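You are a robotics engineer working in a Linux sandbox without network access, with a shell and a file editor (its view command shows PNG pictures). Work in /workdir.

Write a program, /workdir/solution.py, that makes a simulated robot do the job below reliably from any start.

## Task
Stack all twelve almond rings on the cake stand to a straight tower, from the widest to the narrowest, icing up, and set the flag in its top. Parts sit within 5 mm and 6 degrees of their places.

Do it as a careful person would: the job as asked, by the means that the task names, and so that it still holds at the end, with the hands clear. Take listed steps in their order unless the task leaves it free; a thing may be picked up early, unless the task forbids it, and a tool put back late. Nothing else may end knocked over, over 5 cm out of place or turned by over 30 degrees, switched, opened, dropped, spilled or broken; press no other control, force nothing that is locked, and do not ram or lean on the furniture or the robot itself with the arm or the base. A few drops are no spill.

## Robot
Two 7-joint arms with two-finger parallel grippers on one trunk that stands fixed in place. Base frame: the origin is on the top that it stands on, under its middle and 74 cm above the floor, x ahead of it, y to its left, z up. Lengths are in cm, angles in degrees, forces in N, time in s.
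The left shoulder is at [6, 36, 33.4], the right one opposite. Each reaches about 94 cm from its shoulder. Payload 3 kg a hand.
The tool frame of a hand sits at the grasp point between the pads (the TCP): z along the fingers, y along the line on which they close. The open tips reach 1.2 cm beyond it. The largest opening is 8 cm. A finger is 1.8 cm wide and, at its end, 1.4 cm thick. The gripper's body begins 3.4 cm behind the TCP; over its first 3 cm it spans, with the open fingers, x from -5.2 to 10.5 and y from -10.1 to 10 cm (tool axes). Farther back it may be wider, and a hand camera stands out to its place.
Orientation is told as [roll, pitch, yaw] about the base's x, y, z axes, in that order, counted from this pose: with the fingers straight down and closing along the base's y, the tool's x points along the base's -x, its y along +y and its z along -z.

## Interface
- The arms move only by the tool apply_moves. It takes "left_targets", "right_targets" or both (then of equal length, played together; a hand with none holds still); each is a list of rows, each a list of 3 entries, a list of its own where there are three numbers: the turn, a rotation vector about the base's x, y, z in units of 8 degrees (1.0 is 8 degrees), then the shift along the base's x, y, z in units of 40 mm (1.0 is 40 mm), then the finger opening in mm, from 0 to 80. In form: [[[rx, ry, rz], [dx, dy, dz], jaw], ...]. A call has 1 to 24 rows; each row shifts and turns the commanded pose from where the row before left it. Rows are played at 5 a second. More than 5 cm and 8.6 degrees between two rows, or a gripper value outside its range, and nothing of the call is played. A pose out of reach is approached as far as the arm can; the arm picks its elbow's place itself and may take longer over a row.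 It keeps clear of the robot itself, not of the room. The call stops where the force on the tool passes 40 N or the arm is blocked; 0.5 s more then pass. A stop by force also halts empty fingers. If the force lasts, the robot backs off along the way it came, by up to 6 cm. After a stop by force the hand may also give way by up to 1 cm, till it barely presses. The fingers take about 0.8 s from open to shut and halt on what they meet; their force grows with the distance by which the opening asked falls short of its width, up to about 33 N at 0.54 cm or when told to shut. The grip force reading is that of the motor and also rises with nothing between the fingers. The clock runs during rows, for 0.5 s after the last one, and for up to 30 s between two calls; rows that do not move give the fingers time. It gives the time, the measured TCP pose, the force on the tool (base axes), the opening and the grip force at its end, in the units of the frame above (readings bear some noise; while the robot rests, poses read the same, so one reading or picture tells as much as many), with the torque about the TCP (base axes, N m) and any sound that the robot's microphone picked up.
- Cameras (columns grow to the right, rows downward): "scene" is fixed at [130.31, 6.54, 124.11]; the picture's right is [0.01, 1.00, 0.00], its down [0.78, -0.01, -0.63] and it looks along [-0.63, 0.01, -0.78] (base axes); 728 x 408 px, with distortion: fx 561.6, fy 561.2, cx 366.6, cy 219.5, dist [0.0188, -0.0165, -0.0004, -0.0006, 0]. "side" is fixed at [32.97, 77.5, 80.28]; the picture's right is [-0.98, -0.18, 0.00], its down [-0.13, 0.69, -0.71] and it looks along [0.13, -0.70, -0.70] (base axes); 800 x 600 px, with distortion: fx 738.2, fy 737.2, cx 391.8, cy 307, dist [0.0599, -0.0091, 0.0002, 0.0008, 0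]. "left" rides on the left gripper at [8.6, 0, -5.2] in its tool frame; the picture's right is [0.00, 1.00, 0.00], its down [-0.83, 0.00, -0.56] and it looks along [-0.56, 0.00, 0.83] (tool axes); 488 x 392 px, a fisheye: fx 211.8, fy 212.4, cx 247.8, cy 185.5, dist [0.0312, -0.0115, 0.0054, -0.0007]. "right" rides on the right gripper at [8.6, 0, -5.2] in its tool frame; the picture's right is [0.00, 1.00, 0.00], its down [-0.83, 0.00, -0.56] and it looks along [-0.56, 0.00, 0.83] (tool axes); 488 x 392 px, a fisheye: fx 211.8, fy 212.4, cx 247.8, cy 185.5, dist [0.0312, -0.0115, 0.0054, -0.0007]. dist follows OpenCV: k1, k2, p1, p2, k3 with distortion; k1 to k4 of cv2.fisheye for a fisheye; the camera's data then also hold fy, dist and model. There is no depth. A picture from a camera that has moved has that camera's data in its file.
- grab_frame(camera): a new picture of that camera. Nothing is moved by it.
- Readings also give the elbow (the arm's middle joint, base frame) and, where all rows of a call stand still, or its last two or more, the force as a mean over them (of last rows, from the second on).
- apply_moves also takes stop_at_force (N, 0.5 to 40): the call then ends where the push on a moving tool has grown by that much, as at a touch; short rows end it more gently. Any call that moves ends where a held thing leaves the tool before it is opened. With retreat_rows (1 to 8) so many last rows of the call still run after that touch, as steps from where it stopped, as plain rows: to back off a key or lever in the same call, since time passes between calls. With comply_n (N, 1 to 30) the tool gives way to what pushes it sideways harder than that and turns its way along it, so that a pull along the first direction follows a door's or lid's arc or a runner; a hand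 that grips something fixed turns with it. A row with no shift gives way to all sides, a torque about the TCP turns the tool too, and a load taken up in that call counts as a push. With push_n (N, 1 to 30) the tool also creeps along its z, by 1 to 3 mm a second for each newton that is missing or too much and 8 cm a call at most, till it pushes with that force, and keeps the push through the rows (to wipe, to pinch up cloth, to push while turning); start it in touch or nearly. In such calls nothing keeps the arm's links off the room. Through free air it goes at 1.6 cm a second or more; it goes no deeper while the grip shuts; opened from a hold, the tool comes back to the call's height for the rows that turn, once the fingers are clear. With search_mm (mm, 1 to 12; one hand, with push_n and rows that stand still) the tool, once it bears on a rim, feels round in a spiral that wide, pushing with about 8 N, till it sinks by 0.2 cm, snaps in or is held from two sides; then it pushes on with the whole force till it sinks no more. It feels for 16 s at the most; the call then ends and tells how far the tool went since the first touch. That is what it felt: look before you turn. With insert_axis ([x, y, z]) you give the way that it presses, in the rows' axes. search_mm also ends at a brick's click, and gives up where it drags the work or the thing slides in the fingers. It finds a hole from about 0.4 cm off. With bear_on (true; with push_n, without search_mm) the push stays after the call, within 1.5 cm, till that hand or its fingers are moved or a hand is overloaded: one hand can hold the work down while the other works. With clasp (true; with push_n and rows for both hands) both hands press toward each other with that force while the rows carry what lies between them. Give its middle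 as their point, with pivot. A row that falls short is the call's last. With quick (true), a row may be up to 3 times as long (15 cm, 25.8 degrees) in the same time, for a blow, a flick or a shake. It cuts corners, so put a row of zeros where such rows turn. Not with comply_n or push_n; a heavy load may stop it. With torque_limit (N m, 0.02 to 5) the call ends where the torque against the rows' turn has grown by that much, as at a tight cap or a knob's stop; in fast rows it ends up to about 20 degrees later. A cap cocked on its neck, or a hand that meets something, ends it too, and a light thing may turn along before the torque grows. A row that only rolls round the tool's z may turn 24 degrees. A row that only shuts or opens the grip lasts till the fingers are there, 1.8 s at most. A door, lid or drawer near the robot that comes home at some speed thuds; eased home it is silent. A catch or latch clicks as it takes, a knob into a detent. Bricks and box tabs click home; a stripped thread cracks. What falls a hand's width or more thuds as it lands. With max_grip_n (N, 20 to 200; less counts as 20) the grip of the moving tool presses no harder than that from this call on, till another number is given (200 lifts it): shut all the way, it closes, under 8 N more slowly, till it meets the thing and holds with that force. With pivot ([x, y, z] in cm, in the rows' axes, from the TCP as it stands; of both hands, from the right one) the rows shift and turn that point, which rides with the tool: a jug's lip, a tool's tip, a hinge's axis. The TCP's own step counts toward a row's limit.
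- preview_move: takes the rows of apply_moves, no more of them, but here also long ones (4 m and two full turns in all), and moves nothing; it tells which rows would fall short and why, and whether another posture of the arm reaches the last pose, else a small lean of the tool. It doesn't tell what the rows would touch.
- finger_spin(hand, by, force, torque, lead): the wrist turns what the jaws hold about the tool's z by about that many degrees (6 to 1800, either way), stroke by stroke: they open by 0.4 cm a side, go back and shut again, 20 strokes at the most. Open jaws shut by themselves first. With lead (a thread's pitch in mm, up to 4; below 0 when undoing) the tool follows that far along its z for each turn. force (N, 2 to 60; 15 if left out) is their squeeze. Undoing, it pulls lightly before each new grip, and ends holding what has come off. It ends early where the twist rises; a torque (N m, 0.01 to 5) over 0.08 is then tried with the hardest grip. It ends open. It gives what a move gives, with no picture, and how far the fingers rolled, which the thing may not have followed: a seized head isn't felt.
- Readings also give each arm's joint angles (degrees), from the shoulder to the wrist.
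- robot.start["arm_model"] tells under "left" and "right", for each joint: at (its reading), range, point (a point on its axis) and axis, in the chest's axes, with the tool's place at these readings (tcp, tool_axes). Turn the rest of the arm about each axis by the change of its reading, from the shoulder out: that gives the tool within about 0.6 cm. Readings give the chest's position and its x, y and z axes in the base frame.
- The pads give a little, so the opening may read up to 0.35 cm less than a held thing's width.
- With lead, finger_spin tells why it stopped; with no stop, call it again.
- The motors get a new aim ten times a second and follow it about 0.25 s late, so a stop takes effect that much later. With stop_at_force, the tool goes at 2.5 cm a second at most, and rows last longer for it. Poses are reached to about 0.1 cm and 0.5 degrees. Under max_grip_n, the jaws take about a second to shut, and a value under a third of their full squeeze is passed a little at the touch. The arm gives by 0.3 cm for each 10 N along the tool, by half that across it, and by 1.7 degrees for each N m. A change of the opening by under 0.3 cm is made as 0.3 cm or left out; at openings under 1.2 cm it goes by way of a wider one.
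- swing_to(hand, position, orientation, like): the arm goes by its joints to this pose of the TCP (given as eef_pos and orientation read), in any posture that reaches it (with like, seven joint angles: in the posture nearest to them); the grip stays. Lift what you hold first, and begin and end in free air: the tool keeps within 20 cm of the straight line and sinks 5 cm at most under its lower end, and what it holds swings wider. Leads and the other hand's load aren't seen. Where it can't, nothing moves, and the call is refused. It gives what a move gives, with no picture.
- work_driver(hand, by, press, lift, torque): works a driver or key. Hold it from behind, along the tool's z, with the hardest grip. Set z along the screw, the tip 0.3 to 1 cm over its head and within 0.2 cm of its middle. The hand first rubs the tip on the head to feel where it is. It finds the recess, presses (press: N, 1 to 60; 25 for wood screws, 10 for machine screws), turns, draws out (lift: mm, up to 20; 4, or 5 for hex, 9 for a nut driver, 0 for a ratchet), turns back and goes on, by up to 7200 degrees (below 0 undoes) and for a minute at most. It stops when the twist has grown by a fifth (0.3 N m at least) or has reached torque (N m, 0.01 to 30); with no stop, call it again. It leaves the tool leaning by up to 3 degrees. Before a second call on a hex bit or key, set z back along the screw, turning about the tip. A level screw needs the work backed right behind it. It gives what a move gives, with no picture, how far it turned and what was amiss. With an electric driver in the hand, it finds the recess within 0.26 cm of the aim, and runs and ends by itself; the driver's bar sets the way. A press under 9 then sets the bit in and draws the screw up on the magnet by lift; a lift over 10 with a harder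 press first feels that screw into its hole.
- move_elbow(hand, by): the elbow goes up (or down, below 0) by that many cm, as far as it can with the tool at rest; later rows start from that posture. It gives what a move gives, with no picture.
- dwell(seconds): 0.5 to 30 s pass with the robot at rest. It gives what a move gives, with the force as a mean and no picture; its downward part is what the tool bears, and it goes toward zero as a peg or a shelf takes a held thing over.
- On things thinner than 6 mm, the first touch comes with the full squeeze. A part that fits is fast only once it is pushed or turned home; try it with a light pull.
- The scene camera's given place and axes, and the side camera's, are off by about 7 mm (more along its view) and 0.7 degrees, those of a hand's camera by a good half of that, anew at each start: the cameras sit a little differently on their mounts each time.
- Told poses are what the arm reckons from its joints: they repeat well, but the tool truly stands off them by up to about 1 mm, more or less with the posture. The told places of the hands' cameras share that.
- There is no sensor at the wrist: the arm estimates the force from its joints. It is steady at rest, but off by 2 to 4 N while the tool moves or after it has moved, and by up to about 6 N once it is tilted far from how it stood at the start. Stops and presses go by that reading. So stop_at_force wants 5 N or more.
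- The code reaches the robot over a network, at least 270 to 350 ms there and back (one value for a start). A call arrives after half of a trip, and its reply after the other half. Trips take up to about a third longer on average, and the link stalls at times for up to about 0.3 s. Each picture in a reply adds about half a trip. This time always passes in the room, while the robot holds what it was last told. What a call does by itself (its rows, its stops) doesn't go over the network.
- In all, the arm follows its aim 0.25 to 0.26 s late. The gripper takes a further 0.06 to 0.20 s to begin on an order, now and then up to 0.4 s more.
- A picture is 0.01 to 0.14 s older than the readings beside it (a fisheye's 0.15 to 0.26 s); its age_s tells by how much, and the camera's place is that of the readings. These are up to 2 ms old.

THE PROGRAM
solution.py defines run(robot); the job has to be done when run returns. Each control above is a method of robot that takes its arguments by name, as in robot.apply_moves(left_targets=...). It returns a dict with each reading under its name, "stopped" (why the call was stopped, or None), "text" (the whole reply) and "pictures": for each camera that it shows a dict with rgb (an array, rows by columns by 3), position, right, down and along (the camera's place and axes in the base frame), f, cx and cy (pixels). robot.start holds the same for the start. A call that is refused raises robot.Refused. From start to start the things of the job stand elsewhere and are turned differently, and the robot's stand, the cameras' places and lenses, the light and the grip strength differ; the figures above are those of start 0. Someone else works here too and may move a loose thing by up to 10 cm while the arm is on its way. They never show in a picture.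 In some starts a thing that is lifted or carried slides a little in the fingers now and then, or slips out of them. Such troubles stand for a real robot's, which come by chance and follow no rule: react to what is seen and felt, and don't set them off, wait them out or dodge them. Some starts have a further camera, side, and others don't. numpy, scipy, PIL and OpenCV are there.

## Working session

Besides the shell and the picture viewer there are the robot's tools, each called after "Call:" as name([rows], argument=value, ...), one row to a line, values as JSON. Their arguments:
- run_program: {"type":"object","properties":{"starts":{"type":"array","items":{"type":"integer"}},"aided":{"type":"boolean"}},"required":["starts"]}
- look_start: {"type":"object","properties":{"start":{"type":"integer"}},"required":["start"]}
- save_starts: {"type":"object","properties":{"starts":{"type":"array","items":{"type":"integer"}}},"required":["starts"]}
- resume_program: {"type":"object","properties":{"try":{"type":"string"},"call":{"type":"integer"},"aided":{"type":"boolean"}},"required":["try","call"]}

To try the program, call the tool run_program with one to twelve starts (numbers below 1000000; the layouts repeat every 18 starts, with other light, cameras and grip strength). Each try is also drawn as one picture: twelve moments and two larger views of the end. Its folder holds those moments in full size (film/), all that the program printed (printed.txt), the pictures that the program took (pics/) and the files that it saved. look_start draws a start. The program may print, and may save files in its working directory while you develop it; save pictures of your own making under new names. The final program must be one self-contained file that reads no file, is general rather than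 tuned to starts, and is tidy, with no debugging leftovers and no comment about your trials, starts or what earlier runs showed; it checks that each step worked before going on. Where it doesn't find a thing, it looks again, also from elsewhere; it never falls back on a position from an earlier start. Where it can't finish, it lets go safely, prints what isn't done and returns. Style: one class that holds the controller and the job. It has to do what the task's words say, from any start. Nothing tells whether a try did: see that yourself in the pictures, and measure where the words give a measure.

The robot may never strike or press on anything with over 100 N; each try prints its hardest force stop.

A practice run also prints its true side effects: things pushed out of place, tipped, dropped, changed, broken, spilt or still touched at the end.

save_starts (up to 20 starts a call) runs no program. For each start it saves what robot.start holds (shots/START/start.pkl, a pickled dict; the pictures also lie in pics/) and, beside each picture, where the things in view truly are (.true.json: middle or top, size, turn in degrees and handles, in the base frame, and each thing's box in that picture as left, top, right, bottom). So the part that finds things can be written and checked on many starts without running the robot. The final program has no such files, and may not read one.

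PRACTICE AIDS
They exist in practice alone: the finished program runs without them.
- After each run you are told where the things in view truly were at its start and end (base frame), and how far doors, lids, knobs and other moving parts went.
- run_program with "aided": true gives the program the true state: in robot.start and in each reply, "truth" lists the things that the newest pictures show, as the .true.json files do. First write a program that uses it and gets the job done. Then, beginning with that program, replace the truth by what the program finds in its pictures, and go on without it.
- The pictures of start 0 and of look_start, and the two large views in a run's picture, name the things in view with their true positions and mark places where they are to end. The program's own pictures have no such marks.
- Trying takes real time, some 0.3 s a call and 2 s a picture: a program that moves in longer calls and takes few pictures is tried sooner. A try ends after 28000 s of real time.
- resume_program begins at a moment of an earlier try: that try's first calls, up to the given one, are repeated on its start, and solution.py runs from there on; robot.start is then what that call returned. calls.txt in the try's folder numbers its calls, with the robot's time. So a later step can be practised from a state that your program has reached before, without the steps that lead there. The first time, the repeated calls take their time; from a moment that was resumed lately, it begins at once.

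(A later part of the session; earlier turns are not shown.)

```bash
cd /workdir; cat dev/p2_job.py
```

```text
# ---------------------------------------------------------------- the hand and the room it needs

def hand_rotation(yaw, lean=0.0, roll=0.0):
    """Fingers down at this yaw; a lean above nil lifts the camera's side, a roll tips the hand sideways."""
    return turn(UP * yaw) @ turn((roll, lean, 0.0)) @ TOOL_DOWN


def hand_angles(rotation):
    """The yaw, lean and roll of a hand's rotation."""
    upright = levelled(frame(rotation=rotation @ TOOL_DOWN))[:3, :3]
    roll, lean, _ = turn_between(np.eye(3), upright.T @ rotation @ TOOL_DOWN)
    return np.array([bearing(upright[:, 0]), lean, roll])


def finger_points(opening):
    faces = opening / 2 + np.array([0.0, FINGER_THICKNESS])
    tips = grid((-FINGER_HALF_WIDTH, 0, FINGER_HALF_WIDTH), np.r_[faces, -faces], [FINGER_TIP])
    return np.vstack([tips, grid((-1.2, 1.2), (-opening / 2 - 2.9, opening / 2 + 2.9), [-0.6])])


@lru_cache(None)
def body_points():
    """Points on the underside of the palm, the camera and the wrist."""
    palm = grid(np.arange(-4.5, 3.1, 1.5), np.linspace(-10, 10, 14), [PALM])
    camera = grid(np.arange(4.5, 10.6, 1.5), (-1.5, 0, 1.5), [PALM])
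    return np.vstack([palm, camera, 8 * heading(np.arange(0.0, 360, 15)) - 13 * UP])


def ring_points(diameter):
    return diameter / 2 * heading(np.arange(0.0, 360, 15)) - RING_HEIGHT / 2 * UP


def flag_points():
    foot = MARZIPAN_RADIUS * heading(np.arange(0.0, 360, 45)) - MARZIPAN_HALF_HEIGHT * UP
    cloth = grid(np.linspace(0, CLOTH_X[1], 7), [0], CLOTH_Z)
    return np.vstack([foot, cloth, np.linspace(-PEG_TIP, STICK_TOP, 9)[:, None] * UP])


def ring_obstacle(diameter, pose):
    """An obstacle is an upright tube: x, y, the radius and half the thickness of its wall, and its top."""
    top = pose[2, 3] + RING_HEIGHT / 2 + diameter / 2 * np.sin(np.radians(max(0, tilt_of(pose) - 3)))
    return pose[0, 3], pose[1, 3], (diameter - WALL) / 2, WALL / 2, top


def gaps(poses, points, obstacles):
    """How far each point of a body lies beside each obstacle and above it, in each of the body's poses."""
    world = np.einsum("nij,pj->npi", poses[:, :3, :3], points) + poses[:, None, :3, 3]
    radius = np.hypot(world[..., :1] - obstacles[:, 0], world[..., 1:2] - obstacles[:, 1])
    return abs(radius - obstacles[:, 2]) - obstacles[:, 3], world[..., 2:] - obstacles[:, 4]


def clearance(poses, points, obstacles):
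    return np.maximum(*gaps(poses, points, obstacles)).min((1, 2))


def tightness(room, least, ample):
    """A cost that is nil for ample room and grows to 1 at the least room; less is ruled out."""
    return np.where(room < least, np.inf, np.clip((ample - room) / (ample - least), 0, 1) ** 2)


def held_width(diameter):
    """The opening at which the pads touch a ring: round its outside if it is small, else across its wall."""
    return diameter - 0.1 if diameter <= WIDEST_HELD_OUTSIDE else 1.53 + 0.4 / (diameter / 2 - WALL)


def ring_grips(diameter):
    """Ways to take a ring: tool poses in its frame, and (opening, cost) choices for going down on it."""
    poses = []
    for yaw, lean in product(np.arange(0.0, 360, 10), (0, 14, 28)):
        rotation = hand_rotation(yaw, lean)
        height = TIP_ROOM - RING_HEIGHT / 2 - (finger_points(0) @ rotation[2]).min(initial=0, where=np.arange(16) < 12)
        radii = [0] if diameter <= WIDEST_HELD_OUTSIDE else np.array([-1, 1]) * (diameter - WALL - 0.08) / 2
        poses += [frame(heading(yaw + 90) * radius + UP * height, rotation) for radius in radii]
    width = held_width(diameter)
    return np.array(poses), [(min(8.0, width + (1.3 if width > 3 else 0.8)), 0.1, 0.0), (width + 0.17, -0.2, 3.0)]


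def flag_grips():
    """Ways to take the flag by its stick, as tool poses in its frame."""
    return np.array([frame(UP * 4.2, hand_rotation(yaw, lean)) for yaw in (0, 180) for lean in (0, 14)])


def rim_risk(view, poses, opening, diameter, ring):
    """From 0 to 1, how likely the fingers outside a ring are to land on the dark rim of its tray."""
    faces = opening / 2 + np.arange(0.3, 2.2, 0.3)
    points = np.einsum("nij,pj->npi", poses[:, :3, :3], grid((-1.2, 0, 1.2), np.r_[faces, -faces], [0.9]))
    points += poses[:, None, :3, 3]
    outside = np.linalg.norm(points[..., :2] - ring[:2, 3], axis=-1) > diameter / 2 + 0.6
    seen = in_sight(view, points.reshape(-1, 3), [(diameter, ring)]).reshape(outside.shape) & outside
    if not seen.any():
        return np.zeros(len(poses))
    brightness = lookup(view.red, project(view, points))
    darkest = np.where(seen, brightness / np.percentile(brightness[seen], 75), 1).min(1)
    unseen = 1 - seen.sum(1) / np.maximum(outside.sum(1), 1)
    return np.maximum(np.clip((0.65 - darkest) / 0.25, 0, 1), 0.4 * unseen)


def clash(first, second):
    """Whether two (diameter, pose) sightings of rings rule each other out."""
    (small, inner), (large, outer) = sorted((first, second), key=lambda ring: ring[0])
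    apart = level_distance(inner, outer)
    clear = apart > (small + large) / 2 - 0.8 or apart + small / 2 < large / 2 - WALL + 0.8
    return small == large or not clear


# ---------------------------------------------------------------- the job

class Setback(Exception):
    """A step didn't work; the job goes on from what is seen next."""


class CakeBuilder:
    """Controls the arm that works, keeps track of where the things are, and does the job."""

    def __init__(self, robot):
        self.robot = robot
        self.reading = robot.start
        self.side = None
        self.aim = None
        self.opening = None
        self.mounts = {side: np.zeros(6) for side in SIDES}
        self.view = None
        self.stand = None
        self.tower = []
        self.loose = {}
        self.last_seen = {}
        self.flag = None
        self.flag_is_set = False
        self.snags = []
        self.load = None

    # ------------------------------------------------------------ arm

    def use(self, side):
        self.side = side
        self.aim, self.opening = self.tool(), min(self.read("width"), 8.0)

    def read(self, name):
        return self.reading[f"{self.side}_{name}"]

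    def tool(self):
        rotation = Rotation.from_euler("xyz", self.read("orientation"), degrees=True)
        return frame(self.read("eef_pos"), rotation.as_matrix() @ TOOL_DOWN)

    def shoulder(self, side=None):
        return np.array(self.robot.start["arm_model"][side or self.side]["point"][0]) * (1, 1, 0)

    def easy_yaw(self, position):
        """The yaw at which the wrist is amid its range, with the hand at this position."""
        arm = self.robot.start["arm_model"][self.side]
        return bearing(position - self.shoulder()) + np.sign(arm["axis"][6][2]) * np.mean(arm["range"][6])

    def twist(self, pose):
        return wrapped(hand_angles(pose[:3, :3])[0] - self.easy_yaw(pose[:3, 3]))

    def strain(self, poses):
        """A cost for tool poses that twist the wrist far, lean the hand or bring it near an arm's foot."""
        wrists = poses[:, :3, 3] - 12 * poses[:, :3, 2]
        crowding = sum(np.maximum(0, 28 - np.linalg.norm((wrists - self.shoulder(side))[:, :2], axis=1)) for side in SIDES)
        return np.array([(self.twist(pose) / 100) ** 4 + (180 - tilt_of(pose)) / 7 for pose in poses]) + crowding / 1.5

    def rows(self, poses, pace=np.inf, turn_pace=np.inf):
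        rows, last = [], self.aim
        for pose in poses:
            shift, rotation = pose[:3, 3] - last[:3, 3], turn_between(last[:3, :3], pose[:3, :3])
            count = int(max(np.linalg.norm(shift) / pace, np.linalg.norm(rotation) / turn_pace)) + 1
            rows += count * [[list(rotation / count / 8), list(shift / count / 4), 10 * self.opening]]
            last = pose
        return rows

    def still(self, count):
        return count * [[[0, 0, 0], [0, 0, 0], 10 * self.opening]]

    def play(self, rows, **options):
        """Plays rows and checks that the tool followed. The aim is kept within the arm's own play of the tool."""
        position, rotation = self.aim[:3, 3], self.aim[:3, :3]
        for row in rows:
            position, rotation = position + 4 * np.array(row[1]), turn(8 * np.array(row[0])) @ rotation
        self.reading = self.robot.apply_moves(**{f"{self.side}_targets": rows}, **options)
        tool = self.tool()
        lag, turn_lag = position - tool[:3, 3], turn_between(tool[:3, :3], rotation)
        self.aim = frame(tool[:3, 3] + lag.clip(-0.06, 0.06), turn(turn_lag.clip(-0.3, 0.3)) @ tool[:3, :3])
        if self.reading["stopped"] or np.linalg.norm(lag) > 0.7:
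            raise Setback(f"the move was cut short ({self.reading['stopped'] or 'out of reach'})")

    def move(self, *poses, pace=3.5, **options):
        """Moves the tool through the poses in straight lines."""
        rows = self.rows(poses, pace, 8.0) + self.still(1)
        for first in range(0, len(rows), 24):
            self.play(rows[first:first + 24], **options)

    def rise(self, height, pace=3.5):
        self.move(shifted(self.aim, UP * height), pace=pace)

    def set_fingers(self, opening, wait=3):
        self.opening = float(np.clip(opening, 0, 8))
        self.play(self.still(wait), max_grip_n=20)
        return self.read("width"), self.read("finger_force")

    def obstacles(self, without=None):
        rings = self.tower + [(diameter, pose) for diameter, (_, pose) in self.loose.items()]
        tubes = [(0, 0, 0, 1000, 0), *self.snags, *(ring_obstacle(*ring) for ring in rings if ring[0] != without)]
        if self.stand is not None:
            tubes.append((*self.stand[:2, 3], 0, STAND_RADIUS, STAND_TOP))
        if self.flag is not None and without != FLAG:
            tubes += [(x, y, 0, 0.5, z + 0.2) for x, y, z in placed(self.flag.pose, flag_points())]
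            tubes.append((*self.flag.pose[:2, 3], 0, MARZIPAN_RADIUS, self.flag.pose[2, 3] + MARZIPAN_HALF_HEIGHT))
            if self.flag.cloth_score < CLOTH_SEEN:
                tubes.append((*self.flag.pose[:2, 3], 0, CLOTH_X[1], self.flag.pose[2, 3] + STICK_TOP))
        return np.array(tubes, float)

    def route(self, goal):
        """Poses from here to the goal that keep the hand and its load above all things on the way."""
        start = self.aim
        first, last = (np.r_[self.twist(pose), hand_angles(pose[:3, :3])[1:]] for pose in (start, goal))
        count = int(max(level_distance(start, goal) / 2.8, np.linalg.norm(last - first) / 6)) + 2
        poses = []
        for share in np.linspace(0, 1, count):
            position = start[:3, 3] + share * (goal[:3, 3] - start[:3, 3])
            twist, lean, roll = first + share * (last - first)
            poses.append(frame(position, hand_rotation(twist + self.easy_yaw(position), lean, roll)))
        poses = np.array(poses)
        points = [body_points(), finger_points(self.opening)]
        if self.load:
            points.append(placed(self.load.pose, self.load.points))
            poses[:, 2, 3] = min(start[2, 3], goal[2, 3])
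        beside, above = gaps(poses, np.vstack(points), self.obstacles())
        heights = poses[:, 2, 3] + np.where(beside < SIDE_ROOM, HEAD_ROOM - above, 0).max((1, 2)).clip(0)
        heights = np.r_[start[2, 3], maximum_filter1d(heights, 3), goal[2, 3]]
        heights = np.minimum(np.maximum.accumulate(heights[1:-1]), np.maximum.accumulate(heights[-2:0:-1])[::-1])
        poses[:, 2, 3] = heights
        if start[2, 3] > heights[0]:
            poses[0] = start
        return [*poses, goal]

    def in_reach(self, goal, *beyond):
        route = self.route(goal)
        rows = self.rows([*route[:-1:len(route) // 16 + 1], goal, *beyond])
        return "every row is in reach" in self.robot.preview_move(**{f"{self.side}_targets": rows})["text"]

    def travel(self, goal):
        self.move(*self.route(goal))

    def first_in_reach(self, costs, stations):
        """The index of the cheapest choice whose poses, as stations(index) gives them, the arm can reach."""
        for index in np.argsort(costs)[:160]:
            if np.isfinite(costs[index]) and self.in_reach(*stations(index)):
                return index
        raise Setback("no clear pose is in reach")

    def take_arm(self, side):
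        """Parks the other arm high up on its own side, out of the way."""
        self.use(SIDES[1 - SIDES.index(side)])
        outward = 15 * np.sign(self.shoulder()[1])
        self.travel(frame(self.shoulder() + 65 * heading(outward) + 35 * UP, hand_rotation(outward)))
        self.use(side)
        self.opening = 2.4

    # ------------------------------------------------------------ looking

    def look(self):
        picture = self.robot.grab_frame(camera=self.side)["pictures"][self.side]
        self.view = mounted(make_view(picture, self.tool(), self.read("width")), self.mounts[self.side])
        return self.view

    def look_down_at(self, point, height, twists=(0, -50, 50, -100, 100)):
        """Takes a picture from above a point, or from as near to there as the arm gets."""
        inward = unit((self.shoulder() + (30, 0, 0) - point) * (1, 1, 0))
        poses = []
        for offset, twist in product((0, 7, 14), twists):
            camera = np.r_[point[:2], height] + offset * inward
            rotation = hand_rotation(self.easy_yaw(camera) + twist, 20)
            poses.append(frame(camera - rotation @ CAMERA, rotation))
        poses = np.array(poses)
        costs = np.arange(len(poses)) + tightness(self.hand_room(poses), 1.5, 2)
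        self.travel(poses[self.first_in_reach(costs, lambda index: [poses[index]])])
        return self.look()

    def hand_room(self, poses):
        return clearance(poses, np.vstack([body_points(), finger_points(self.opening)]), self.obstacles())

    def note_rings(self, view, span):
        """Updates the loose rings from a picture; each spot goes to the size that matches it best."""
        def rated(diameter, score, pose):
            return score - np.linalg.norm(pose[:3, 3] - view.centre) / 400, diameter, pose

        plane = frame((*view.tool[:2, 3], TRAY_FLOOR + RING_HEIGHT))
        icing_map, steps = plane_map(view, view.icing, plane, span)
        sightings = []
        for diameter in DIAMETERS[len(self.tower):]:
            guesses = [pose for _, pose in ring_guesses(icing_map, steps, plane, diameter, 3)]
            if diameter in self.loose:
                rating, pose = self.loose[diameter]
                near = np.linalg.norm(pose[:3, 3] - view.centre) < 32
                if near and in_sight(view, placed(pose, ring_points(diameter) + UP), self.tower).all():
                    guesses.append(pose)
                else:
                    sightings.append((rating, diameter, pose))
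            fits = [fit_ring(view, diameter, pose, self.tower, least_shown=0.75) for pose in guesses]
            sightings += [rated(diameter, *fit) for fit in fits if fit[0] > RING_SEEN]
        self.loose = {}
        for rating, diameter, pose in sorted(sightings, key=lambda sighting: -sighting[0]):
< truncated lines 305-365 >
...and[:3, 3] + rotation @ (-19 * CAMERA_AXIS - CAMERA + (0, aside, 0)), rotation)
            if self.hand_room(pose[None])[0] > 2 and self.in_reach(pose):
                self.travel(pose)
                score, seen = find_stand(self.look(), stand[:3, 3], 3)
                if score > STAND_SEEN:
                    sightings.append((self.view, 0, trace(self.view, stand_pattern(), seen, 2)))
        if len(sightings) < 4:
            self.stand = None
            raise Setback("the stand wasn't seen often enough to check the camera")
        mount, (stand,), error = fit_mount(np.zeros(6), [stand], sightings)
        print(f"camera mount {mount.round(2)}, residual {error:.2f} px")
        if error > 0.6:
            self.stand = None
            raise Setback("the looks at the stand don't agree")
        self.mounts[self.side], self.stand = mount, frame((*stand[:2, 3], STAND_TOP))

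    def follow_stand(self, view):
        """Checks the stand's place in a picture, and takes the tower along if it has been moved."""
        screens = self.tower + self.load_screens()
        score, pose = fit_stand(view, self.stand, screens)
        if score < STAND_FOLLOWED:
            score, pose = find_stand(view, self.stand[:3, 3], 12)
        if score < STAND_FOLLOWED:
            raise Setback("the stand isn't to be seen")
        shift = (pose[:3, 3] - self.stand[:3, 3]) * (1, 1, 0)
        print("   stand", round(score, 2), shift.round(2))
        if np.linalg.norm(shift) > 0.2:
            self.stand = shifted(self.stand, shift)
            self.tower = [(diameter, shifted(pose, shift)) for diameter, pose in self.tower]

    def load_screens(self):
        return [(self.load.name, self.tool() @ self.load.pose)] if self.load and self.load.name != FLAG else []

    # ------------------------------------------------------------ rings

    def plan_grip(self, diameter, ring):
        """The tool pose and the opening with which a ring is best taken where it lies."""
        grips, choices = ring_grips(diameter)
        poses = (levelled(ring) if tilt_of(ring) < 3 else ring) @ grips
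        obstacles = self.obstacles(without=diameter)
        turning = np.array([abs(self.twist(pose) - self.twist(self.tool())) for pose in poses]) / 90
        common = self.strain(poses) + turning + 8 * tightness(clearance(poses, body_points(), obstacles), 0.5, 3)
        costs = np.array([common + cost + 3 * tightness(clearance(poses, finger_points(opening), obstacles), least, 0.5)
                          + 8 * rim_risk(self.view, poses, opening, diameter, ring) for opening, least, cost in choices])
        index = self.first_in_reach(costs.min(0), lambda index: [backed(poses[index], OVERLOOK), poses[index]])
        return poses[index], choices[costs[:, index].argmin()][0]

    def approach_ring(self, diameter):
        """Brings the open fingers to just above a ring, looking on the way; gives its pose and the grip's."""
        looked = False
        for _ in range(8):
            if diameter not in self.loose:
                self.search(lambda: diameter in self.loose, self.last_seen.get(diameter, self.stand[:3, 3]))
                looked = False
            ring = self.loose[diameter][1]
            grip, self.opening = self.plan_grip(diameter, ring)
            if not looked or level_distance(grip, self.tool()) > 12:
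                self.travel(backed(grip, OVERLOOK))
                self.note_all(self.look(), 22)
                looked = True
                continue
            self.travel(shifted(grip, UP * HOVER))
            score, seen = fit_ring(self.look(), diameter, ring)
            if score > RING_FOLLOWED and np.linalg.norm(seen[:3, 3] - ring[:3, 3]) < 0.6:
                return seen, shifted(grip, seen[:3, 3] - ring[:3, 3])
            print("   not where it was", round(score, 2), (seen[:3, 3] - ring[:3, 3]).round(2))
            looked = False
        raise Setback(f"the {diameter} cm ring couldn't be made out")

    def grip_ring(self, diameter):
        """Shuts the fingers on a ring with a light force, and checks that it is between them."""
        opening = held_width(diameter) - GRIP_FORCE / PAD_STIFFNESS
        for _ in range(4):
            width, force = self.set_fingers(opening, 4)
            print("   grip", round(opening, 2), width, force)
            if width < held_width(diameter) - 0.45:
                break
            if 0.65 * GRIP_FORCE < force < 1.8 * GRIP_FORCE:
                return
            self.set_fingers(opening + 0.35, 2)
            opening += (force - GRIP_FORCE) / PAD_STIFFNESS * 0.7
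        raise Setback(f"the fingers didn't get a light hold of the {diameter} cm ring")

    def see_held_ring(self):
        """Measures how the ring lies in the fingers."""
        view, diameter = self.look(), self.load.name
        expected = view.tool @ self.load.pose
        score, pose = fit_ring(view, diameter, expected)
        if score < RING_SEEN:
            score, pose = max((score, pose), find_ring(view, diameter, tipped(expected, (0, 10, 20, 30)), 2.5),
                              key=lambda fit: fit[0])
        if score < RING_FOLLOWED or self.read("finger_force") < 2:
            raise Setback(f"the {diameter} cm ring isn't in the fingers")
        print("   held", round(score, 2), (pose[:3, 3] - expected[:3, 3]).round(2), round(tilt_of(pose), 1))
        self.load.pose = np.linalg.inv(view.tool) @ pose

    def pick_ring(self, diameter):
        ring, grip = self.approach_ring(diameter)
        try:
            if self.opening < held_width(diameter) + 0.4:
                self.move(shifted(grip, UP * 0.85), pace=0.3, stop_at_force=8)
                self.set_fingers(held_width(diameter) + 1.2)
                self.set_fingers(held_width(diameter) + 0.6, 2)
            self.move(grip, pace=0.4, stop_at_force=8)
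        except Setback:
            self.snags += [(x, y, 0, 0.1, z + 0.3) for x, y, z in placed(self.tool(), finger_points(self.opening)[:12])]
            raise
        self.grip_ring(diameter)
        del self.loose[diameter]
        self.load = SimpleNamespace(name=diameter, points=ring_points(diameter), pose=np.linalg.inv(self.tool()) @ ring)
        self.rise(3.0, pace=1.5)
        self.see_held_ring()

    def tool_for(self, place, yaw):
        """The tool pose near this yaw at which the load stands upright at a position."""
        upright = levelled(frame(rotation=hand_rotation(yaw, *hand_angles(self.tool()[:3, :3])[1:]) @ self.load.pose[:3, :3]))
        return shifted(upright, place) @ np.linalg.inv(self.load.pose)

    def carry_to(self, place, height, see_load):
        """Carries the load to a height above the position that place() gives, and lines it up by sight."""
        yaws = np.arange(0.0, 360, 15)
        poses = np.array([self.tool_for(place(), yaw) for yaw in yaws])
        turning = np.array([abs(self.twist(pose) - self.twist(self.tool())) for pose in poses]) / 90
        costs = self.strain(poses) + turning + 8 * tightness(clearance(poses, body_points(), self.obstacles()), 0.5, 3)
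        yaw = yaws[self.first_in_reach(costs, lambda index: [shifted(poses[index], UP * height), poses[index]])]
        self.travel(self.tool_for(place() + UP * height, yaw))
        for _ in range(5):
            see_load()
            self.follow_stand(self.view)
            goal, tool = self.tool_for(place() + UP * height, yaw), self.tool()
            if np.linalg.norm(goal[:3, 3] - tool[:3, 3]) < 0.4 and np.linalg.norm(turn_between(tool[:3, :3], goal[:3, :3])) < 3:
                return shifted(goal, -UP * height)
            self.travel(goal)
        raise Setback("the load doesn't line up with its place")

    def tower_top(self):
        return self.stand[:3, 3] + UP * RING_HEIGHT * len(self.tower)

    def place_ring(self):
        diameter = self.load.name
        goal = self.carry_to(lambda: self.tower_top() + UP * RING_HEIGHT / 2, HEAD_ROOM + 0.2, self.see_held_ring)
        self.move(shifted(goal, UP * 0.6), pace=0.6)
        with suppress(Setback):
            self.move(shifted(goal, UP * 0.04), pace=0.3, stop_at_force=8)
        ring = self.tool() @ self.load.pose
        self.set_fingers(held_width(diameter) + 0.8)
        self.load = None
        self.rise(4.0, pace=2)
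        score, ring = fit_ring(self.look(), diameter, ring)
        self.follow_stand(self.view)
        error = ring[:3, 3] - self.tower_top() - UP * RING_HEIGHT / 2
        print(f"ring {diameter}: {np.linalg.norm(error):.2f} cm and {tilt_of(ring):.1f} degrees off", round(score, 2), error.round(2))
        if score < RING_FOLLOWED or np.linalg.norm(error) > PLACE_TOLERANCE or tilt_of(ring) > 3.5:
            self.loose[diameter] = score, ring
            raise Setback(f"the {diameter} cm ring doesn't sit right")
        self.tower.append((diameter, ring))

    # ------------------------------------------------------------ flag

    def look_at(self, point, yaws, distance=20):
        """Takes a slanting picture of a point, at the first of these yaws that is clear and in reach."""
        rotations = [hand_rotation(yaw, lean) for lean in (0, 15) for yaw in yaws]
        poses = np.array([frame(point - rotation @ (distance * CAMERA_AXIS + CAMERA), rotation) for rotation in rotations])
        costs = 0.2 * np.arange(len(poses)) + self.strain(poses) + 5 * tightness(self.hand_room(poses), 1.5, 3)
        self.travel(poses[self.first_in_reach(costs, lambda index: [poses[index]])])
        return self.look()

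    def measure_flag(self, near):
        """The flag's pose from looks out of two directions."""
        views, outlines = [], []
        along = bearing(near[:3, 0])
        for angle in (50, 130):
            view = self.look_at(near[:3, 3] + 2 * UP, along + angle + np.array([0, 180, 20, 200, -20, 160]))
            blobs = [blob for blob in pink_blobs(view) if np.linalg.norm(blob[0] - near[:3, 3]) < 13]
            if not blobs:
                raise Setback("the flag isn't to be seen")
            views.append(view)
            outlines.append((view, blobs[0][1]))
        pose, error = fit_marzipan(outlines, frame(blobs[0][0]), (9, 9, 9))
        rotation, score = fit_cloth(views, pose[:3, 3], upright=True)
        print("   flag", pose[:3, 3].round(2), round(error, 2), round(bearing(rotation[:, 0])), round(score, 2))
        if error > 2 or score < CLOTH_SEEN:
            raise Setback("the flag couldn't be made out")
        self.flag = SimpleNamespace(pose=frame(pose[:3, 3], rotation), cloth_score=score)
        self.last_seen[FLAG] = pose[:3, 3]
        return self.flag.pose

    def see_marzipan(self, expected, spread):
        """The flag's pose near an expected one, from a new picture; None where it isn't there."""
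        for middle, outline in pink_blobs(self.look()):
            if np.linalg.norm(middle - expected[:3, 3]) < 3:
                pose, error = fit_marzipan([(self.view, outline)], expected, spread)
                print("   marzipan", (pose[:3, 3] - expected[:3, 3]).round(2), round(error, 2))
                return pose
        return None

    def see_held_flag(self):
        pose = self.see_marzipan(self.tool() @ self.load.pose, (1, 1, 0.05))
        if pose is None:
            raise Setback("the flag isn't in the fingers")
        self.load.pose = np.linalg.inv(self.tool()) @ pose

    def pick_flag(self):
        if self.flag is None:
            self.search(lambda: self.flag, self.last_seen.get(FLAG, self.stand[:3, 3]))
        flag = self.measure_flag(self.flag.pose)
        poses = flag @ flag_grips()
        costs = self.strain(poses) + 8 * tightness(clearance(poses, body_points(), self.obstacles(FLAG)), 0.5, 3)
        grip = poses[self.first_in_reach(costs, lambda index: [backed(poses[index], 5), poses[index]])]
        self.opening = 2.6
        self.travel(backed(grip, 5))
        seen = self.see_marzipan(flag, (1, 1, 0.01))
        if seen is None or level_distance(seen, flag) > 0.6:
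            raise Setback("the flag isn't where it was")
        grip = shifted(grip, seen[:3, 3] - flag[:3, 3])
        self.move(backed(grip, 4), grip, pace=0.5, stop_at_force=8)
        width, force = self.set_fingers(0, 8)
        print("   grip", width, force)
        self.flag = None
        self.load = SimpleNamespace(name=FLAG, points=flag_points(), pose=np.linalg.inv(self.tool()) @ seen)
        self.rise(3.0, pace=1.0)
        self.see_held_flag()

    def place_flag(self):
        def seat():
            return self.tower_top() + UP * (PEG_TIP - PEG_SINKS)

        goal = self.carry_to(seat, PEG_SINKS + HEAD_ROOM + 0.2, self.see_held_flag)
        self.move(shifted(goal, UP * (PEG_SINKS + 0.4)), pace=0.6)
        with suppress(Setback):
            self.move(shifted(goal, UP * 0.04), pace=0.3, stop_at_force=6)
        self.set_fingers(2.6, 5)
        self.flag = SimpleNamespace(pose=self.tool() @ self.load.pose, cloth_score=1.0)
        self.load = None
        self.move(backed(self.aim, 5), pace=1.5)
        flag = self.measure_flag(self.flag.pose)
        error = flag[:3, 3] - seat()
        print(f"flag: {np.linalg.norm(error):.2f} cm off", error.round(2))
        if np.linalg.norm(error) > 0.45:
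            raise Setback("the flag doesn't sit right")
        self.flag_is_set = True

    # ------------------------------------------------------------ the whole job

    def let_go(self):
        """Sets down whatever the fingers may hold, and lifts the hand clear."""
        with suppress(Setback):
            if self.load and self.read("finger_force") > 2:
                points = np.vstack([placed(self.load.pose, self.load.points), finger_points(self.opening)])
                beside, above = gaps(self.tool()[None], points, self.obstacles())
                self.move(shifted(self.tool(), -UP * above[beside < 0].min()), pace=0.5, stop_at_force=6)
        if self.load:
            self.last_seen[self.load.name] = (self.tool() @ self.load.pose)[:3, 3]
            self.set_fingers(self.read("width") + 0.8)
            self.load = None
        with suppress(Setback):
            self.rise(6.0)

    def next_step(self):
        if self.stand is None:
            self.survey()
            self.calibrate()
        elif len(self.tower) < len(DIAMETERS):
            self.pick_ring(DIAMETERS[len(self.tower)])
            self.place_ring()
        else:
            self.pick_flag()
            self.place_flag()

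    def build(self):
        setbacks = 0
        while not self.flag_is_set and setbacks < MOST_SETBACKS:
            try:
                self.next_step()
            except Setback as setback:
                print(f"Setback: {setback}.")
                setbacks += 1
                self.let_go()
        if self.flag_is_set:
            print("The tower stands and the flag is set.")
        else:
            print(f"Not done: {len(DIAMETERS) - len(self.tower)} rings aren't stacked and the flag isn't set.")


def run(robot):
    CakeBuilder(robot).build()
```

```bash
cd /workdir; sed -n 300,370p dev/p2_job.py; cat dev/p3_dev.py dev/base.py dev/e11.py dev/e12.py dev/show.py
```

```text
                    sightings.append((rating, diameter, pose))
            fits = [fit_ring(view, diameter, pose, self.tower, least_shown=0.75) for pose in guesses]
            sightings += [rated(diameter, *fit) for fit in fits if fit[0] > RING_SEEN]
        self.loose = {}
        for rating, diameter, pose in sorted(sightings, key=lambda sighting: -sighting[0]):
            if not any(clash((diameter, pose), (other, place)) for other, (_, place) in self.loose.items()):
                self.loose[diameter] = rating, pose
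                self.last_seen[diameter] = pose[:3, 3]

    def note_flag(self, view):
        """Updates the flag from a picture that shows its marzipan at about the height of the trays."""
        for middle, outline in pink_blobs(view):
            distance = np.linalg.norm(middle - view.centre)
            if abs(middle[2] - FLAG_HEIGHT) > 0.15 * distance or distance > 45:
                continue
            pose, error = fit_marzipan([(view, outline)], frame((*middle[:2], FLAG_HEIGHT)), (9, 9, 0.01))
            rotation, score = fit_cloth([view], pose[:3, 3], upright=True)
            moved = self.flag is None or level_distance(pose, self.flag.pose) > 1.5
            if error < 2.5 and (moved or score > min(self.flag.cloth_score, 2 * CLOTH_SEEN)):
                self.flag = SimpleNamespace(pose=frame(pose[:3, 3], rotation), cloth_score=score)
                self.last_seen[FLAG] = pose[:3, 3]

    def note_all(self, view, span=34):
        self.note_rings(view, span)
        self.note_flag(view)
        if self.stand is None:
            score, pose = find_stand(view, view.tool[:3, 3], span)
            if score > STAND_SEEN:
                self.stand = frame((*pose[:2, 3], STAND_TOP))

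    def search(self, found, near):
        """Looks over the table, spot by spot outward from a point, till found() holds."""
        spots = np.vstack([np.zeros((1, 3)), 22 * heading(np.arange(45.0, 360, 90)),
                           26 * heading(np.arange(0.0, 360, 90)), 44 * heading(np.arange(0.0, 360, 30))]) + near
        for spot in spots[spots[:, 0] > 10]:
            if found():
                return
            with suppress(Setback):
                self.note_all(self.look_down_at(spot, 30 + RING_HEIGHT * max(0, len(self.tower) - 8)))
        if not found():
            raise Setback("the search found nothing")

    def nearer_arm(self):
        """The arm from which the farthest of the things seen so far is nearest."""
        places = list(self.last_seen.values()) + ([] if self.stand is None else [self.stand[:3, 3]])
        return min(SIDES, key=lambda side: max((np.linalg.norm(place - self.shoulder(side)) for place in places), default=0))

    def survey(self):
        """Finds the stand, the rings and the flag, and takes the arm that reaches them best."""
        for side in SIDES:
            self.use(side)
            self.note_all(self.look())
        self.take_arm(self.nearer_arm())
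        self.search(lambda: self.stand is not None, (40, 0, 0))
        with suppress(Setback):
            self.search(lambda: DIAMETERS[0] in self.loose and self.flag, self.stand[:3, 3])
        if self.nearer_arm() != self.side:
            self.take_arm(self.nearer_arm())

    def calibrate(self):
        """Finds how the camera sits on its mount, from looks at the stand out of several directions."""
        sightings, stand = [], self.stand
        for twist, lean, roll, aside in ((80, 0, 0, 0), (45, 34, 0, 5), (20, 15, 20, -5),
                                         (-20, 15, -20, 5), (-60, 34, 0, -5), (-100, 5, 0, 0)):
            rotation = hand_rotation(self.easy_yaw(stand[:3, 3]) + twist, lean, roll)
            pose = frame(stand[:3, 3] + rotation @ (-19 * CAMERA_AXIS - CAMERA + (0, aside, 0)), rotation)
            if self.hand_room(pose[None])[0] > 2 and self.in_reach(pose):
                self.travel(pose)
                score, seen = find_stand(self.look(), stand[:3, 3], 3)
                if score > STAND_SEEN:
                    sightings.append((self.view, 0, trace(self.view, stand_pattern(), seen, 2)))


# ---- development harness
import pickle, time, traceback, builtins
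_log = open('log.txt', 'w', buffering=1)
def print(*a):
    builtins.print(*a, file=_log)
    if str(a[0]).startswith(('Setback', 'Not done', 'The tower', 'flag:')): builtins.print(*[str(x)[:150] for x in a])
class Spy:
    def __init__(s, robot):
        s.r = robot; s.start = robot.start; s.Refused = robot.Refused; s.n = 0; s.last = robot.start; s.truth = {}; s.previews = 0; s.calls = 0
    def note(s, o):
        for t in o.get('truth', []) or []:
            if 'size' not in t or t['size'][0] > 20: continue
            k = round(t['size'][0], 1); old = s.truth.get(k)
            if old and (np.abs(np.subtract(old['centre'], t['centre'])).max() > 0.25 or abs(old.get('tilt', 0) - t.get('tilt', 0)) > 2):
                print('      TRUE', k, old['centre'], '->', t['centre'], 'tilt', t.get('tilt'), 'yaw', t['yaw'])
            s.truth[k] = t
    def moved(s, o, h, what):
        s.last = o; s.note(o); s.calls += 1
        if o['stopped'] or o.get('heard') or 'short' in o['text']: print('   !!', o['clock'], o['stopped'], '| heard', o.get('heard'), '|', o['text'].split('\n')[0][:400])
        print('      mv#%d t%.0f' % (s.calls, o['clock']), what, o[h + '_eef_pos'], o[h + '_orientation'], 'w', o[h + '_width'], o[h + '_finger_force'], 'F', o[h + '_force'], 'q', np.round(o[h + '_joint angles']).astype(int).tolist(), 'pv', s.previews)
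        s.previews = 0
        return o
    def apply_moves(s, **k):
        h = 'left' if 'left_targets' in k else 'right'
        return s.moved(s.r.apply_moves(**k), h, len(k[h + '_targets']))
    def swing_to(s, **k): return s.moved(s.r.swing_to(**k), k['hand'], 'swing')
    def move_elbow(s, **k): return s.moved(s.r.move_elbow(**k), k['hand'], 'elbow')
    def preview_move(s, **k):
        s.previews += 1; s.calls += 1; o = s.r.preview_move(**k)
        if 'every row is in reach' not in o['text'] and s.previews < 4: print('      pv', o['text'][:260].replace('\n', ' '))
        return o
    def grab_frame(s, camera):
        o = s.r.grab_frame(camera=camera); s.note(o); s.calls += 1
        d = dict(pic=o['pictures'][camera], cam=camera, mount=s.job.mounts.get(camera), read={k: v for k, v in s.last.items() if k not in ('pictures', 'text', 'truth')}, truth=o.get('truth'),
                 tower=list(s.job.tower), stand=s.job.stand, load=s.job.load and dict(vars(s.job.load)), tag=[f.name for f in traceback.extract_stack()[-5:-2]])
        pickle.dump(d, open('snap%03d.pkl' % s.n, 'wb')); print('      snap', s.n, d['tag'][-2:]); s.n += 1
        return o
    def __getattr__(s, n): return getattr(s.r, n)
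class DevBuilder(CakeBuilder):
    def note_all(self, *a, **k):
        super().note_all(*a, **k)
        print('      seen', ' '.join('%s:%.2f(%.1f,%.1f,%.1f)' % (D, r, *p[:3, 3]) for D, (r, p) in sorted(self.loose.items(), reverse=True)), '| stand', self.stand is not None and self.stand[:2, 3].round(1), '| flag', self.flag and (self.flag.pose[:3, 3].round(1), round(bearing(self.flag.pose[:3, 0])), round(self.flag.cloth_score, 2)))
    def pick_ring(self, D):
        print('== ring', D); super().pick_ring(D)
def run(robot):
    spy = Spy(robot); spy.job = DevBuilder(spy); t = time.process_time()
    spy.job.build(); print('cpu', time.process_time() - t)
import time, pickle
import numpy as np
from scipy.spatial.transform import Rotation as Rot
R0 = np.diag([-1., 1., -1.])
def rz(a): return Rot.from_euler('z', a, degrees=True).as_matrix()
def u(a): return np.array([np.cos(np.radians(a)), np.sin(np.radians(a)), 0])
class Dev:
    def __init__(s, robot):
        s.r = robot; s.last = robot.start; s.n = 0; s.log=[]
        s.jaw = {h: 10*robot.start[h+'_width'] for h in ('left','right')}
        s.truth = {}
        s.note(robot.start)
        s.cmd = {h: s.pose(h) for h in ('left','right')}
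    def note(s, o):
        for t in o.get('truth', []) or []:
            s.truth[round(t.get('size',[0])[0],1)] = t
    def pose(s, h):
        return np.array(s.last[h+'_eef_pos']), Rot.from_euler('xyz', s.last[h+'_orientation'], degrees=True).as_matrix() @ R0
    def rows(s, h, p, R, jaw, step=4.0, turn=8.0, frm=None):
        p0, Rn = frm or s.cmd[h]
        d = np.array(p, float) - p0
        w = Rot.from_matrix(R @ Rn.T).as_rotvec(degrees=True)
        n = max(1, int(np.ceil(max(np.linalg.norm(d)/step, np.linalg.norm(w)/turn))))
        return [[list(w/n/8), list(d/n/4), float(jaw)]]*n
    def go(s, h, p, yaw, jaw=None, step=4.0, hold=1, R=None, say=True, **kw):
        if jaw is not None: s.jaw[h] = jaw
        R = rz(yaw) @ R0 if R is None else R
        rows = s.rows(h, p, R, s.jaw[h], step) + [[[0,0,0],[0,0,0],float(s.jaw[h])]]*hold
        while rows:
            o = s.r.apply_moves(**{h+'_targets': rows[:24]}, **kw); rows = rows[24:]
            s.last = o; s.note(o); s.cmd[h] = (np.array(p,float), R)
            if say or o['stopped']: print('go', h[0], np.round(p,2), yaw, '->', o[h+'_eef_pos'], o[h+'_orientation'], 'w', o[h+'_width'], o[h+'_finger_force'], 'F', o[h+'_force'], 'q', np.round(o[h+'_joint angles']).astype(int).tolist(), o['stopped'], o.get('heard',''))
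            if o['stopped']: s.cmd[h] = s.pose(h); break
        return o
    def snap(s, cam, tag=''):
        o = s.r.grab_frame(camera=cam); s.note(o)
        d = dict(pic=o['pictures'][cam], cam=cam, tag=tag, read={k:v for k,v in s.last.items() if k not in ('pictures','text','truth')}, truth=o.get('truth'))
        pickle.dump(d, open('snap%03d.pkl'%s.n,'wb')); s.n+=1
        return o
def run(robot):
    s = Dev(robot); L='left'; rng=np.random.default_rng(SEED); s.snap(L); out=[]
    s.go(L,[*s.cmd[L][0][:2],4],-141,say=False); t=s.truth[7.6]; c=np.array(t['centre'][:2])
    s.go(L,[*(c-[.05,0]-u(-51)[:2]*RAD),4],-141,jaw=OPEN,hold=4,say=False); s.go(L,[*s.cmd[L][0][:2],1.8],-141,step=.3,say=False,stop_at_force=6)
    for k in range(N):
        t=s.truth[7.6]; c=np.array(t['centre'][:2])-[.05,0]; yaw=-141+rng.uniform(-20,20)
        p=c-u(yaw+90)[:2]*(RAD+rng.uniform(-.1,.1))+u(yaw)[:2]*rng.uniform(-.1,.1)
        rows=s.rows(L,[*p,rng.uniform(1.7,1.9)],rz(yaw)@R0,OPEN)
        s.cmd[L]=(s.cmd[L][0]+4*np.sum([r[1] for r in rows],0),rz(yaw)@R0)
        robot.apply_moves(left_targets=[[[0,0,0],[0,0,0],OPEN]]*3+rows,max_grip_n=CAP)
        for v,n in STAGES:
            o=robot.apply_moves(left_targets=[[[0,0,0],[0,0,0],v]]*n,max_grip_n=CAP); s.note(o)
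            if o.get('heard'): print('BROKE',k,v,yaw-t['yaw']); print(' '.join(out[-30:])); return
        out.append('%.0f'%(o['left_finger_force']))
    print('NO BREAK',' '.join(out[:60]),o['left_width'])
def run(robot):
    s = Dev(robot); L='left'; rng=np.random.default_rng(0)
    s.go('right', np.array([6,-36,35])+u(-15)*65, -15, say=False)
    for D,look in ((10.8,(60,25)),(9.2,(50,25)),(10.0,(25,0))):
        s.go(L,[*look,20],-60,jaw=25,say=False); s.snap(L); out=[]
        def at(yaw,z):
            c=np.array(s.truth[D]['centre'][:2])-[.1,0]
            return s.go(L,[*(c+u(yaw+90)[:2]*(D/2-.84)*(1 if D<10.5 else -1)),z],yaw,say=False,step=2,max_grip_n=20)
        y0=-90 if D>10.5 else -60
        at(y0,6); at(y0,1.85); broke=False
        for cap in (20,20,20,22,24,24,26,26,28,28,30,30,32,200):
            at(y0+rng.uniform(-5,5),1.85)
            o=robot.apply_moves(left_targets=[[[0,0,0],[0,0,0],0]]*6,max_grip_n=cap); s.note(o)
            out.append('%d:%.1f'%(cap,o['left_finger_force']))
            if o.get('heard'): out.append('BROKE'); s.last=o; s.cmd[L]=s.pose(L); break
            robot.apply_moves(left_targets=[[[0,0,0],[0,0,0],25]]*3,max_grip_n=20)
            if len(out)==3: at(y0,4); s.snap(L,'dent'); at(y0,1.85)
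        print(D,' '.join(out))
        s.go(L,[*s.cmd[L][0][:2],20],y0,jaw=25,say=False)
from t6 import *
import sys
def snap(run,n): 
    d=pickle.load(open(glob.glob(f'/workdir/runs/{run}/snap{n:03d}.pkl')[0],'rb')); h=d['cam']
    v=mounted(make_view(d['pic'],toolpose(d['read'],h),d['read'][h+'_width']),d['mount']); return d,v
def tr(d):
    return {round(t['size'][0],1):t for t in d['truth'] or [] if 'size' in t}
def draw(d,v,items=(),scale=2):
    im=cv2.resize(d['pic']['rgb'][...,::-1],None,fx=scale,fy=scale,interpolation=cv2.INTER_CUBIC).copy()
    for P,col in items:
        for x,y in (project(v,P)+.5)*scale-.5: cv2.circle(im,(int(round(x)),int(round(y))),1,col,-1)
    return im
if __name__=='__main__':
    ims=[draw(*snap(sys.argv[1],int(n)),scale=2 if len(sys.argv)<5 else 1) for n in sys.argv[2:]]
    k=2 if len(ims)<3 else 3
    while len(ims)>k and len(ims)%k: ims.append(ims[0]*0)
    cv2.imwrite('../my/show.png',np.vstack([np.hstack(ims[i:i+k]) for i in range(0,len(ims),k)]))
```

```bash
cd /workdir; for r in 020_start1 020_start3 020_start5; do echo == $r; ls runs/$r; cat runs/$r/printed.txt | head -50; done
```

```text
== 020_start1
calls.txt
film
film.png
pics
printed.txt
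snap000.pkl
snap001.pkl
snap002.pkl
snap003.pkl
snap004.pkl
solution.py
10.8 20:19.0 20:21.1 BROKE
9.2 20:18.1 20:18.7 20:18.3 22:18.8 24:23.0 24:22.8 26:22.8 26:22.7 28:25.1 BROKE
10.0 20:17.6 20:19.3 20:31.4 22:23.4 24:0.0 24:0.3 26:0.1 26:0.0 28:0.0 28:22.8 30:23.3 30:23.7 32:30.8 200:31.3
== 020_start3
calls.txt
film
film.png
pics
printed.txt
snap000.pkl
snap001.pkl
snap002.pkl
snap003.pkl
snap004.pkl
snap005.pkl
solution.py
10.8 20:18.1 20:17.9 20:17.5 22:18.2 24:24.2 24:24.3 BROKE
9.2 20:17.8 20:17.7 20:17.5 22:17.6 24:20.2 24:22.0 26:26.6 BROKE
go l [22.4   0.38  1.85] -60 -> [22.41, 0.36, 2.05] [-0.1, 0.0, -60.1] w 2.56 0.1 F [1.5, 0.7, -0.3] q [34, 23, 21, 151, -48, 11, 41] stopped in row 3 (left hand): the force on the tool passed its limit at 40 N (the readings are from after the stop); the commanded pose is now the measured one 
10.0 20:18.1 20:18.3 20:18.4 22:17.3 24:25.2 BROKE
== 020_start5
calls.txt
film
film.png
pics
printed.txt
snap000.pkl
snap001.pkl
snap002.pkl
snap003.pkl
snap004.pkl
solution.py
10.8 20:17.8 20:18.9 20:19.1 22:19.2 24:17.2 BROKE
9.2 20:21.7 BROKE
10.0 20:17.1 20:16.8 20:19.0 22:19.4 24:21.8 24:20.6 26:23.3 26:22.1 28:21.0 28:22.9 30:22.8 30:23.1 32:31.5 200:31.1
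```

```bash
cd /workdir; for r in 012 013 014 015 016 017 018 019; do echo == $r $(tail -1 runs/${r}_start1/solution.py | cut -c1-200); cat runs/${r}_start1/printed.txt | tail -4 | cut -c1-400; done; cd dev; python3 show.py 020_start3 1 3
```

```text
== 012 robot.grab_frame(camera='left')
right_finger_force: 0.1
right_joint angles: [-7.1, 17.4, -9.1, 92.9, 3.0, 70.0, -1.7]
right_elbow: [22.9, -39.4, 61.11]
left joints allow a turn about the tool's z of: [200.0, -
== 013 print(' '.join(out))
left_finger_force: 0.0
left_joint angles: [13.3, 70.7, 68.0, 129.9, -88.2, 61.2, -2.2]
left_e [0. 0. 0.]
1.61/0
== 014 jaw(21,2); print(jaw(v),end=' ',flush=True)
-0.3 19.0:1.98/0.1 18.0:1.77/0.0 17.4:1.77/0.0 16.8:1.70/1.3 16.2:1.68/3.1 15.6:1.66/4.9
0.3 19.0:1.96/0.0 18.0:1.77/0.2 17.4:1.77/0.2 16.8:1.70/1.9 16.2:1.68/3.5 15.6:1.68/4.8
-0.15 19.0:1.89/0.0 18.0:1.77/0.1 17.4:1.77/0.1 16.8:1.68/0.4 16.2:1.68/3.0 15.6:1.68/4.3
15.0:1.66/8.4 14.5:1.63/11.1 14.0:1.63/11.2 13.5:1.63/14.6 13.0:1.61/18.4 12.5:1.61/18.8 12.0:1.61/19.2 11.5:1.61/18.0 11.0:1.61/18.3 
== 015 SEED=0; N=150; STAGES=[(15.78,4)]
BROKE 20 15.78 -105.69084618766834
63>63:1.68/5 70>72:1.73/7 61>63:1.68/6 76>77:1.73/6 77>77:1.70/7 44>44:1.66/5 67>72:1.73/6 75>76:1.73/8 54>54:1.68/6 68>70:1.75/6 73>74:1.73/7 67>68:1.73/11 56>56:1.75/8 88>87:1.68/6 70>67:1.68/3 65>63:1.70/6 58>56:1.70/8 59>60:1.70/8 63>61:1.70/10 68>68:1.66/4
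== 016 SEED=0; N=150; STAGES=[(19.0,3),(15.78,3)]
BROKE 24 15.78 -115.0494395107001
63>64:1.68/5 71>72:1.75/6 61>65:1.70/7 78>78:1.70/8 78>78:1.70/8 45>45:1.66/4 68>71:1.73/7 74>75:1.73/8 53>55:1.68/4 69>71:1.75/7 74>76:1.73/7 69>70:1.75/8 58>59:1.73/8 1>2:1.68/7 75>73:1.66/4 71>70:1.68/5 65>65:1.73/5 68>69:1.68/6 72>72:1.66/5 79>81:1.68/5 87>88:1.63/5 74>74:1.66/4 62>63:1.68/6 59>59:1.70/4
== 017 SEED=0; N=130; CAP=200; STAGES=[(15.78,3)]
BROKE 20 15.78 -107.69084618766834
5 6 6 5 8 4 7 8 6 6 8 8 8 6 6 5 8 8 7 5
== 018 SEED=0; N=130; CAP=20; RAD=2.96; OPEN=25.1; STAGES=[(16.7,3)]
BROKE 3 16.7 -104.70382893649722
1 5 2
== 019 SEED=0; N=130; CAP=20; RAD=2.96; OPEN=25.1; STAGES=[(0,6)]
NO BREAK 19 19 18 20 17 18 18 19 19 19 19 20 20 19 20 19 19 17 20 19 20 18 18 18 18 19 18 18 20 19 18 18 18 19 18 19 18 19 18 18 19 18 19 18 19 19 18 19 19 19 19 19 19 18 19 18 18 19 19 19 1.63Traceback (most recent call last):
  File "/workdir/dev/show.py", line 14, in <module>
    ims=[draw(*snap(sys.argv[1],int(n)),scale=2 if len(sys.argv)<5 else 1) for n in sys.argv[2:]]
               ~~~~^^^^^^^^^^^^^^^^^^^^
  File "/workdir/dev/show.py", line 5, in snap
    v=mounted(make_view(d['pic'],toolpose(d['read'],h),d['read'][h+'_width']),d['mount']); return d,v
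                                                                              ~^^^^^^^^^
KeyError: 'mount'
```

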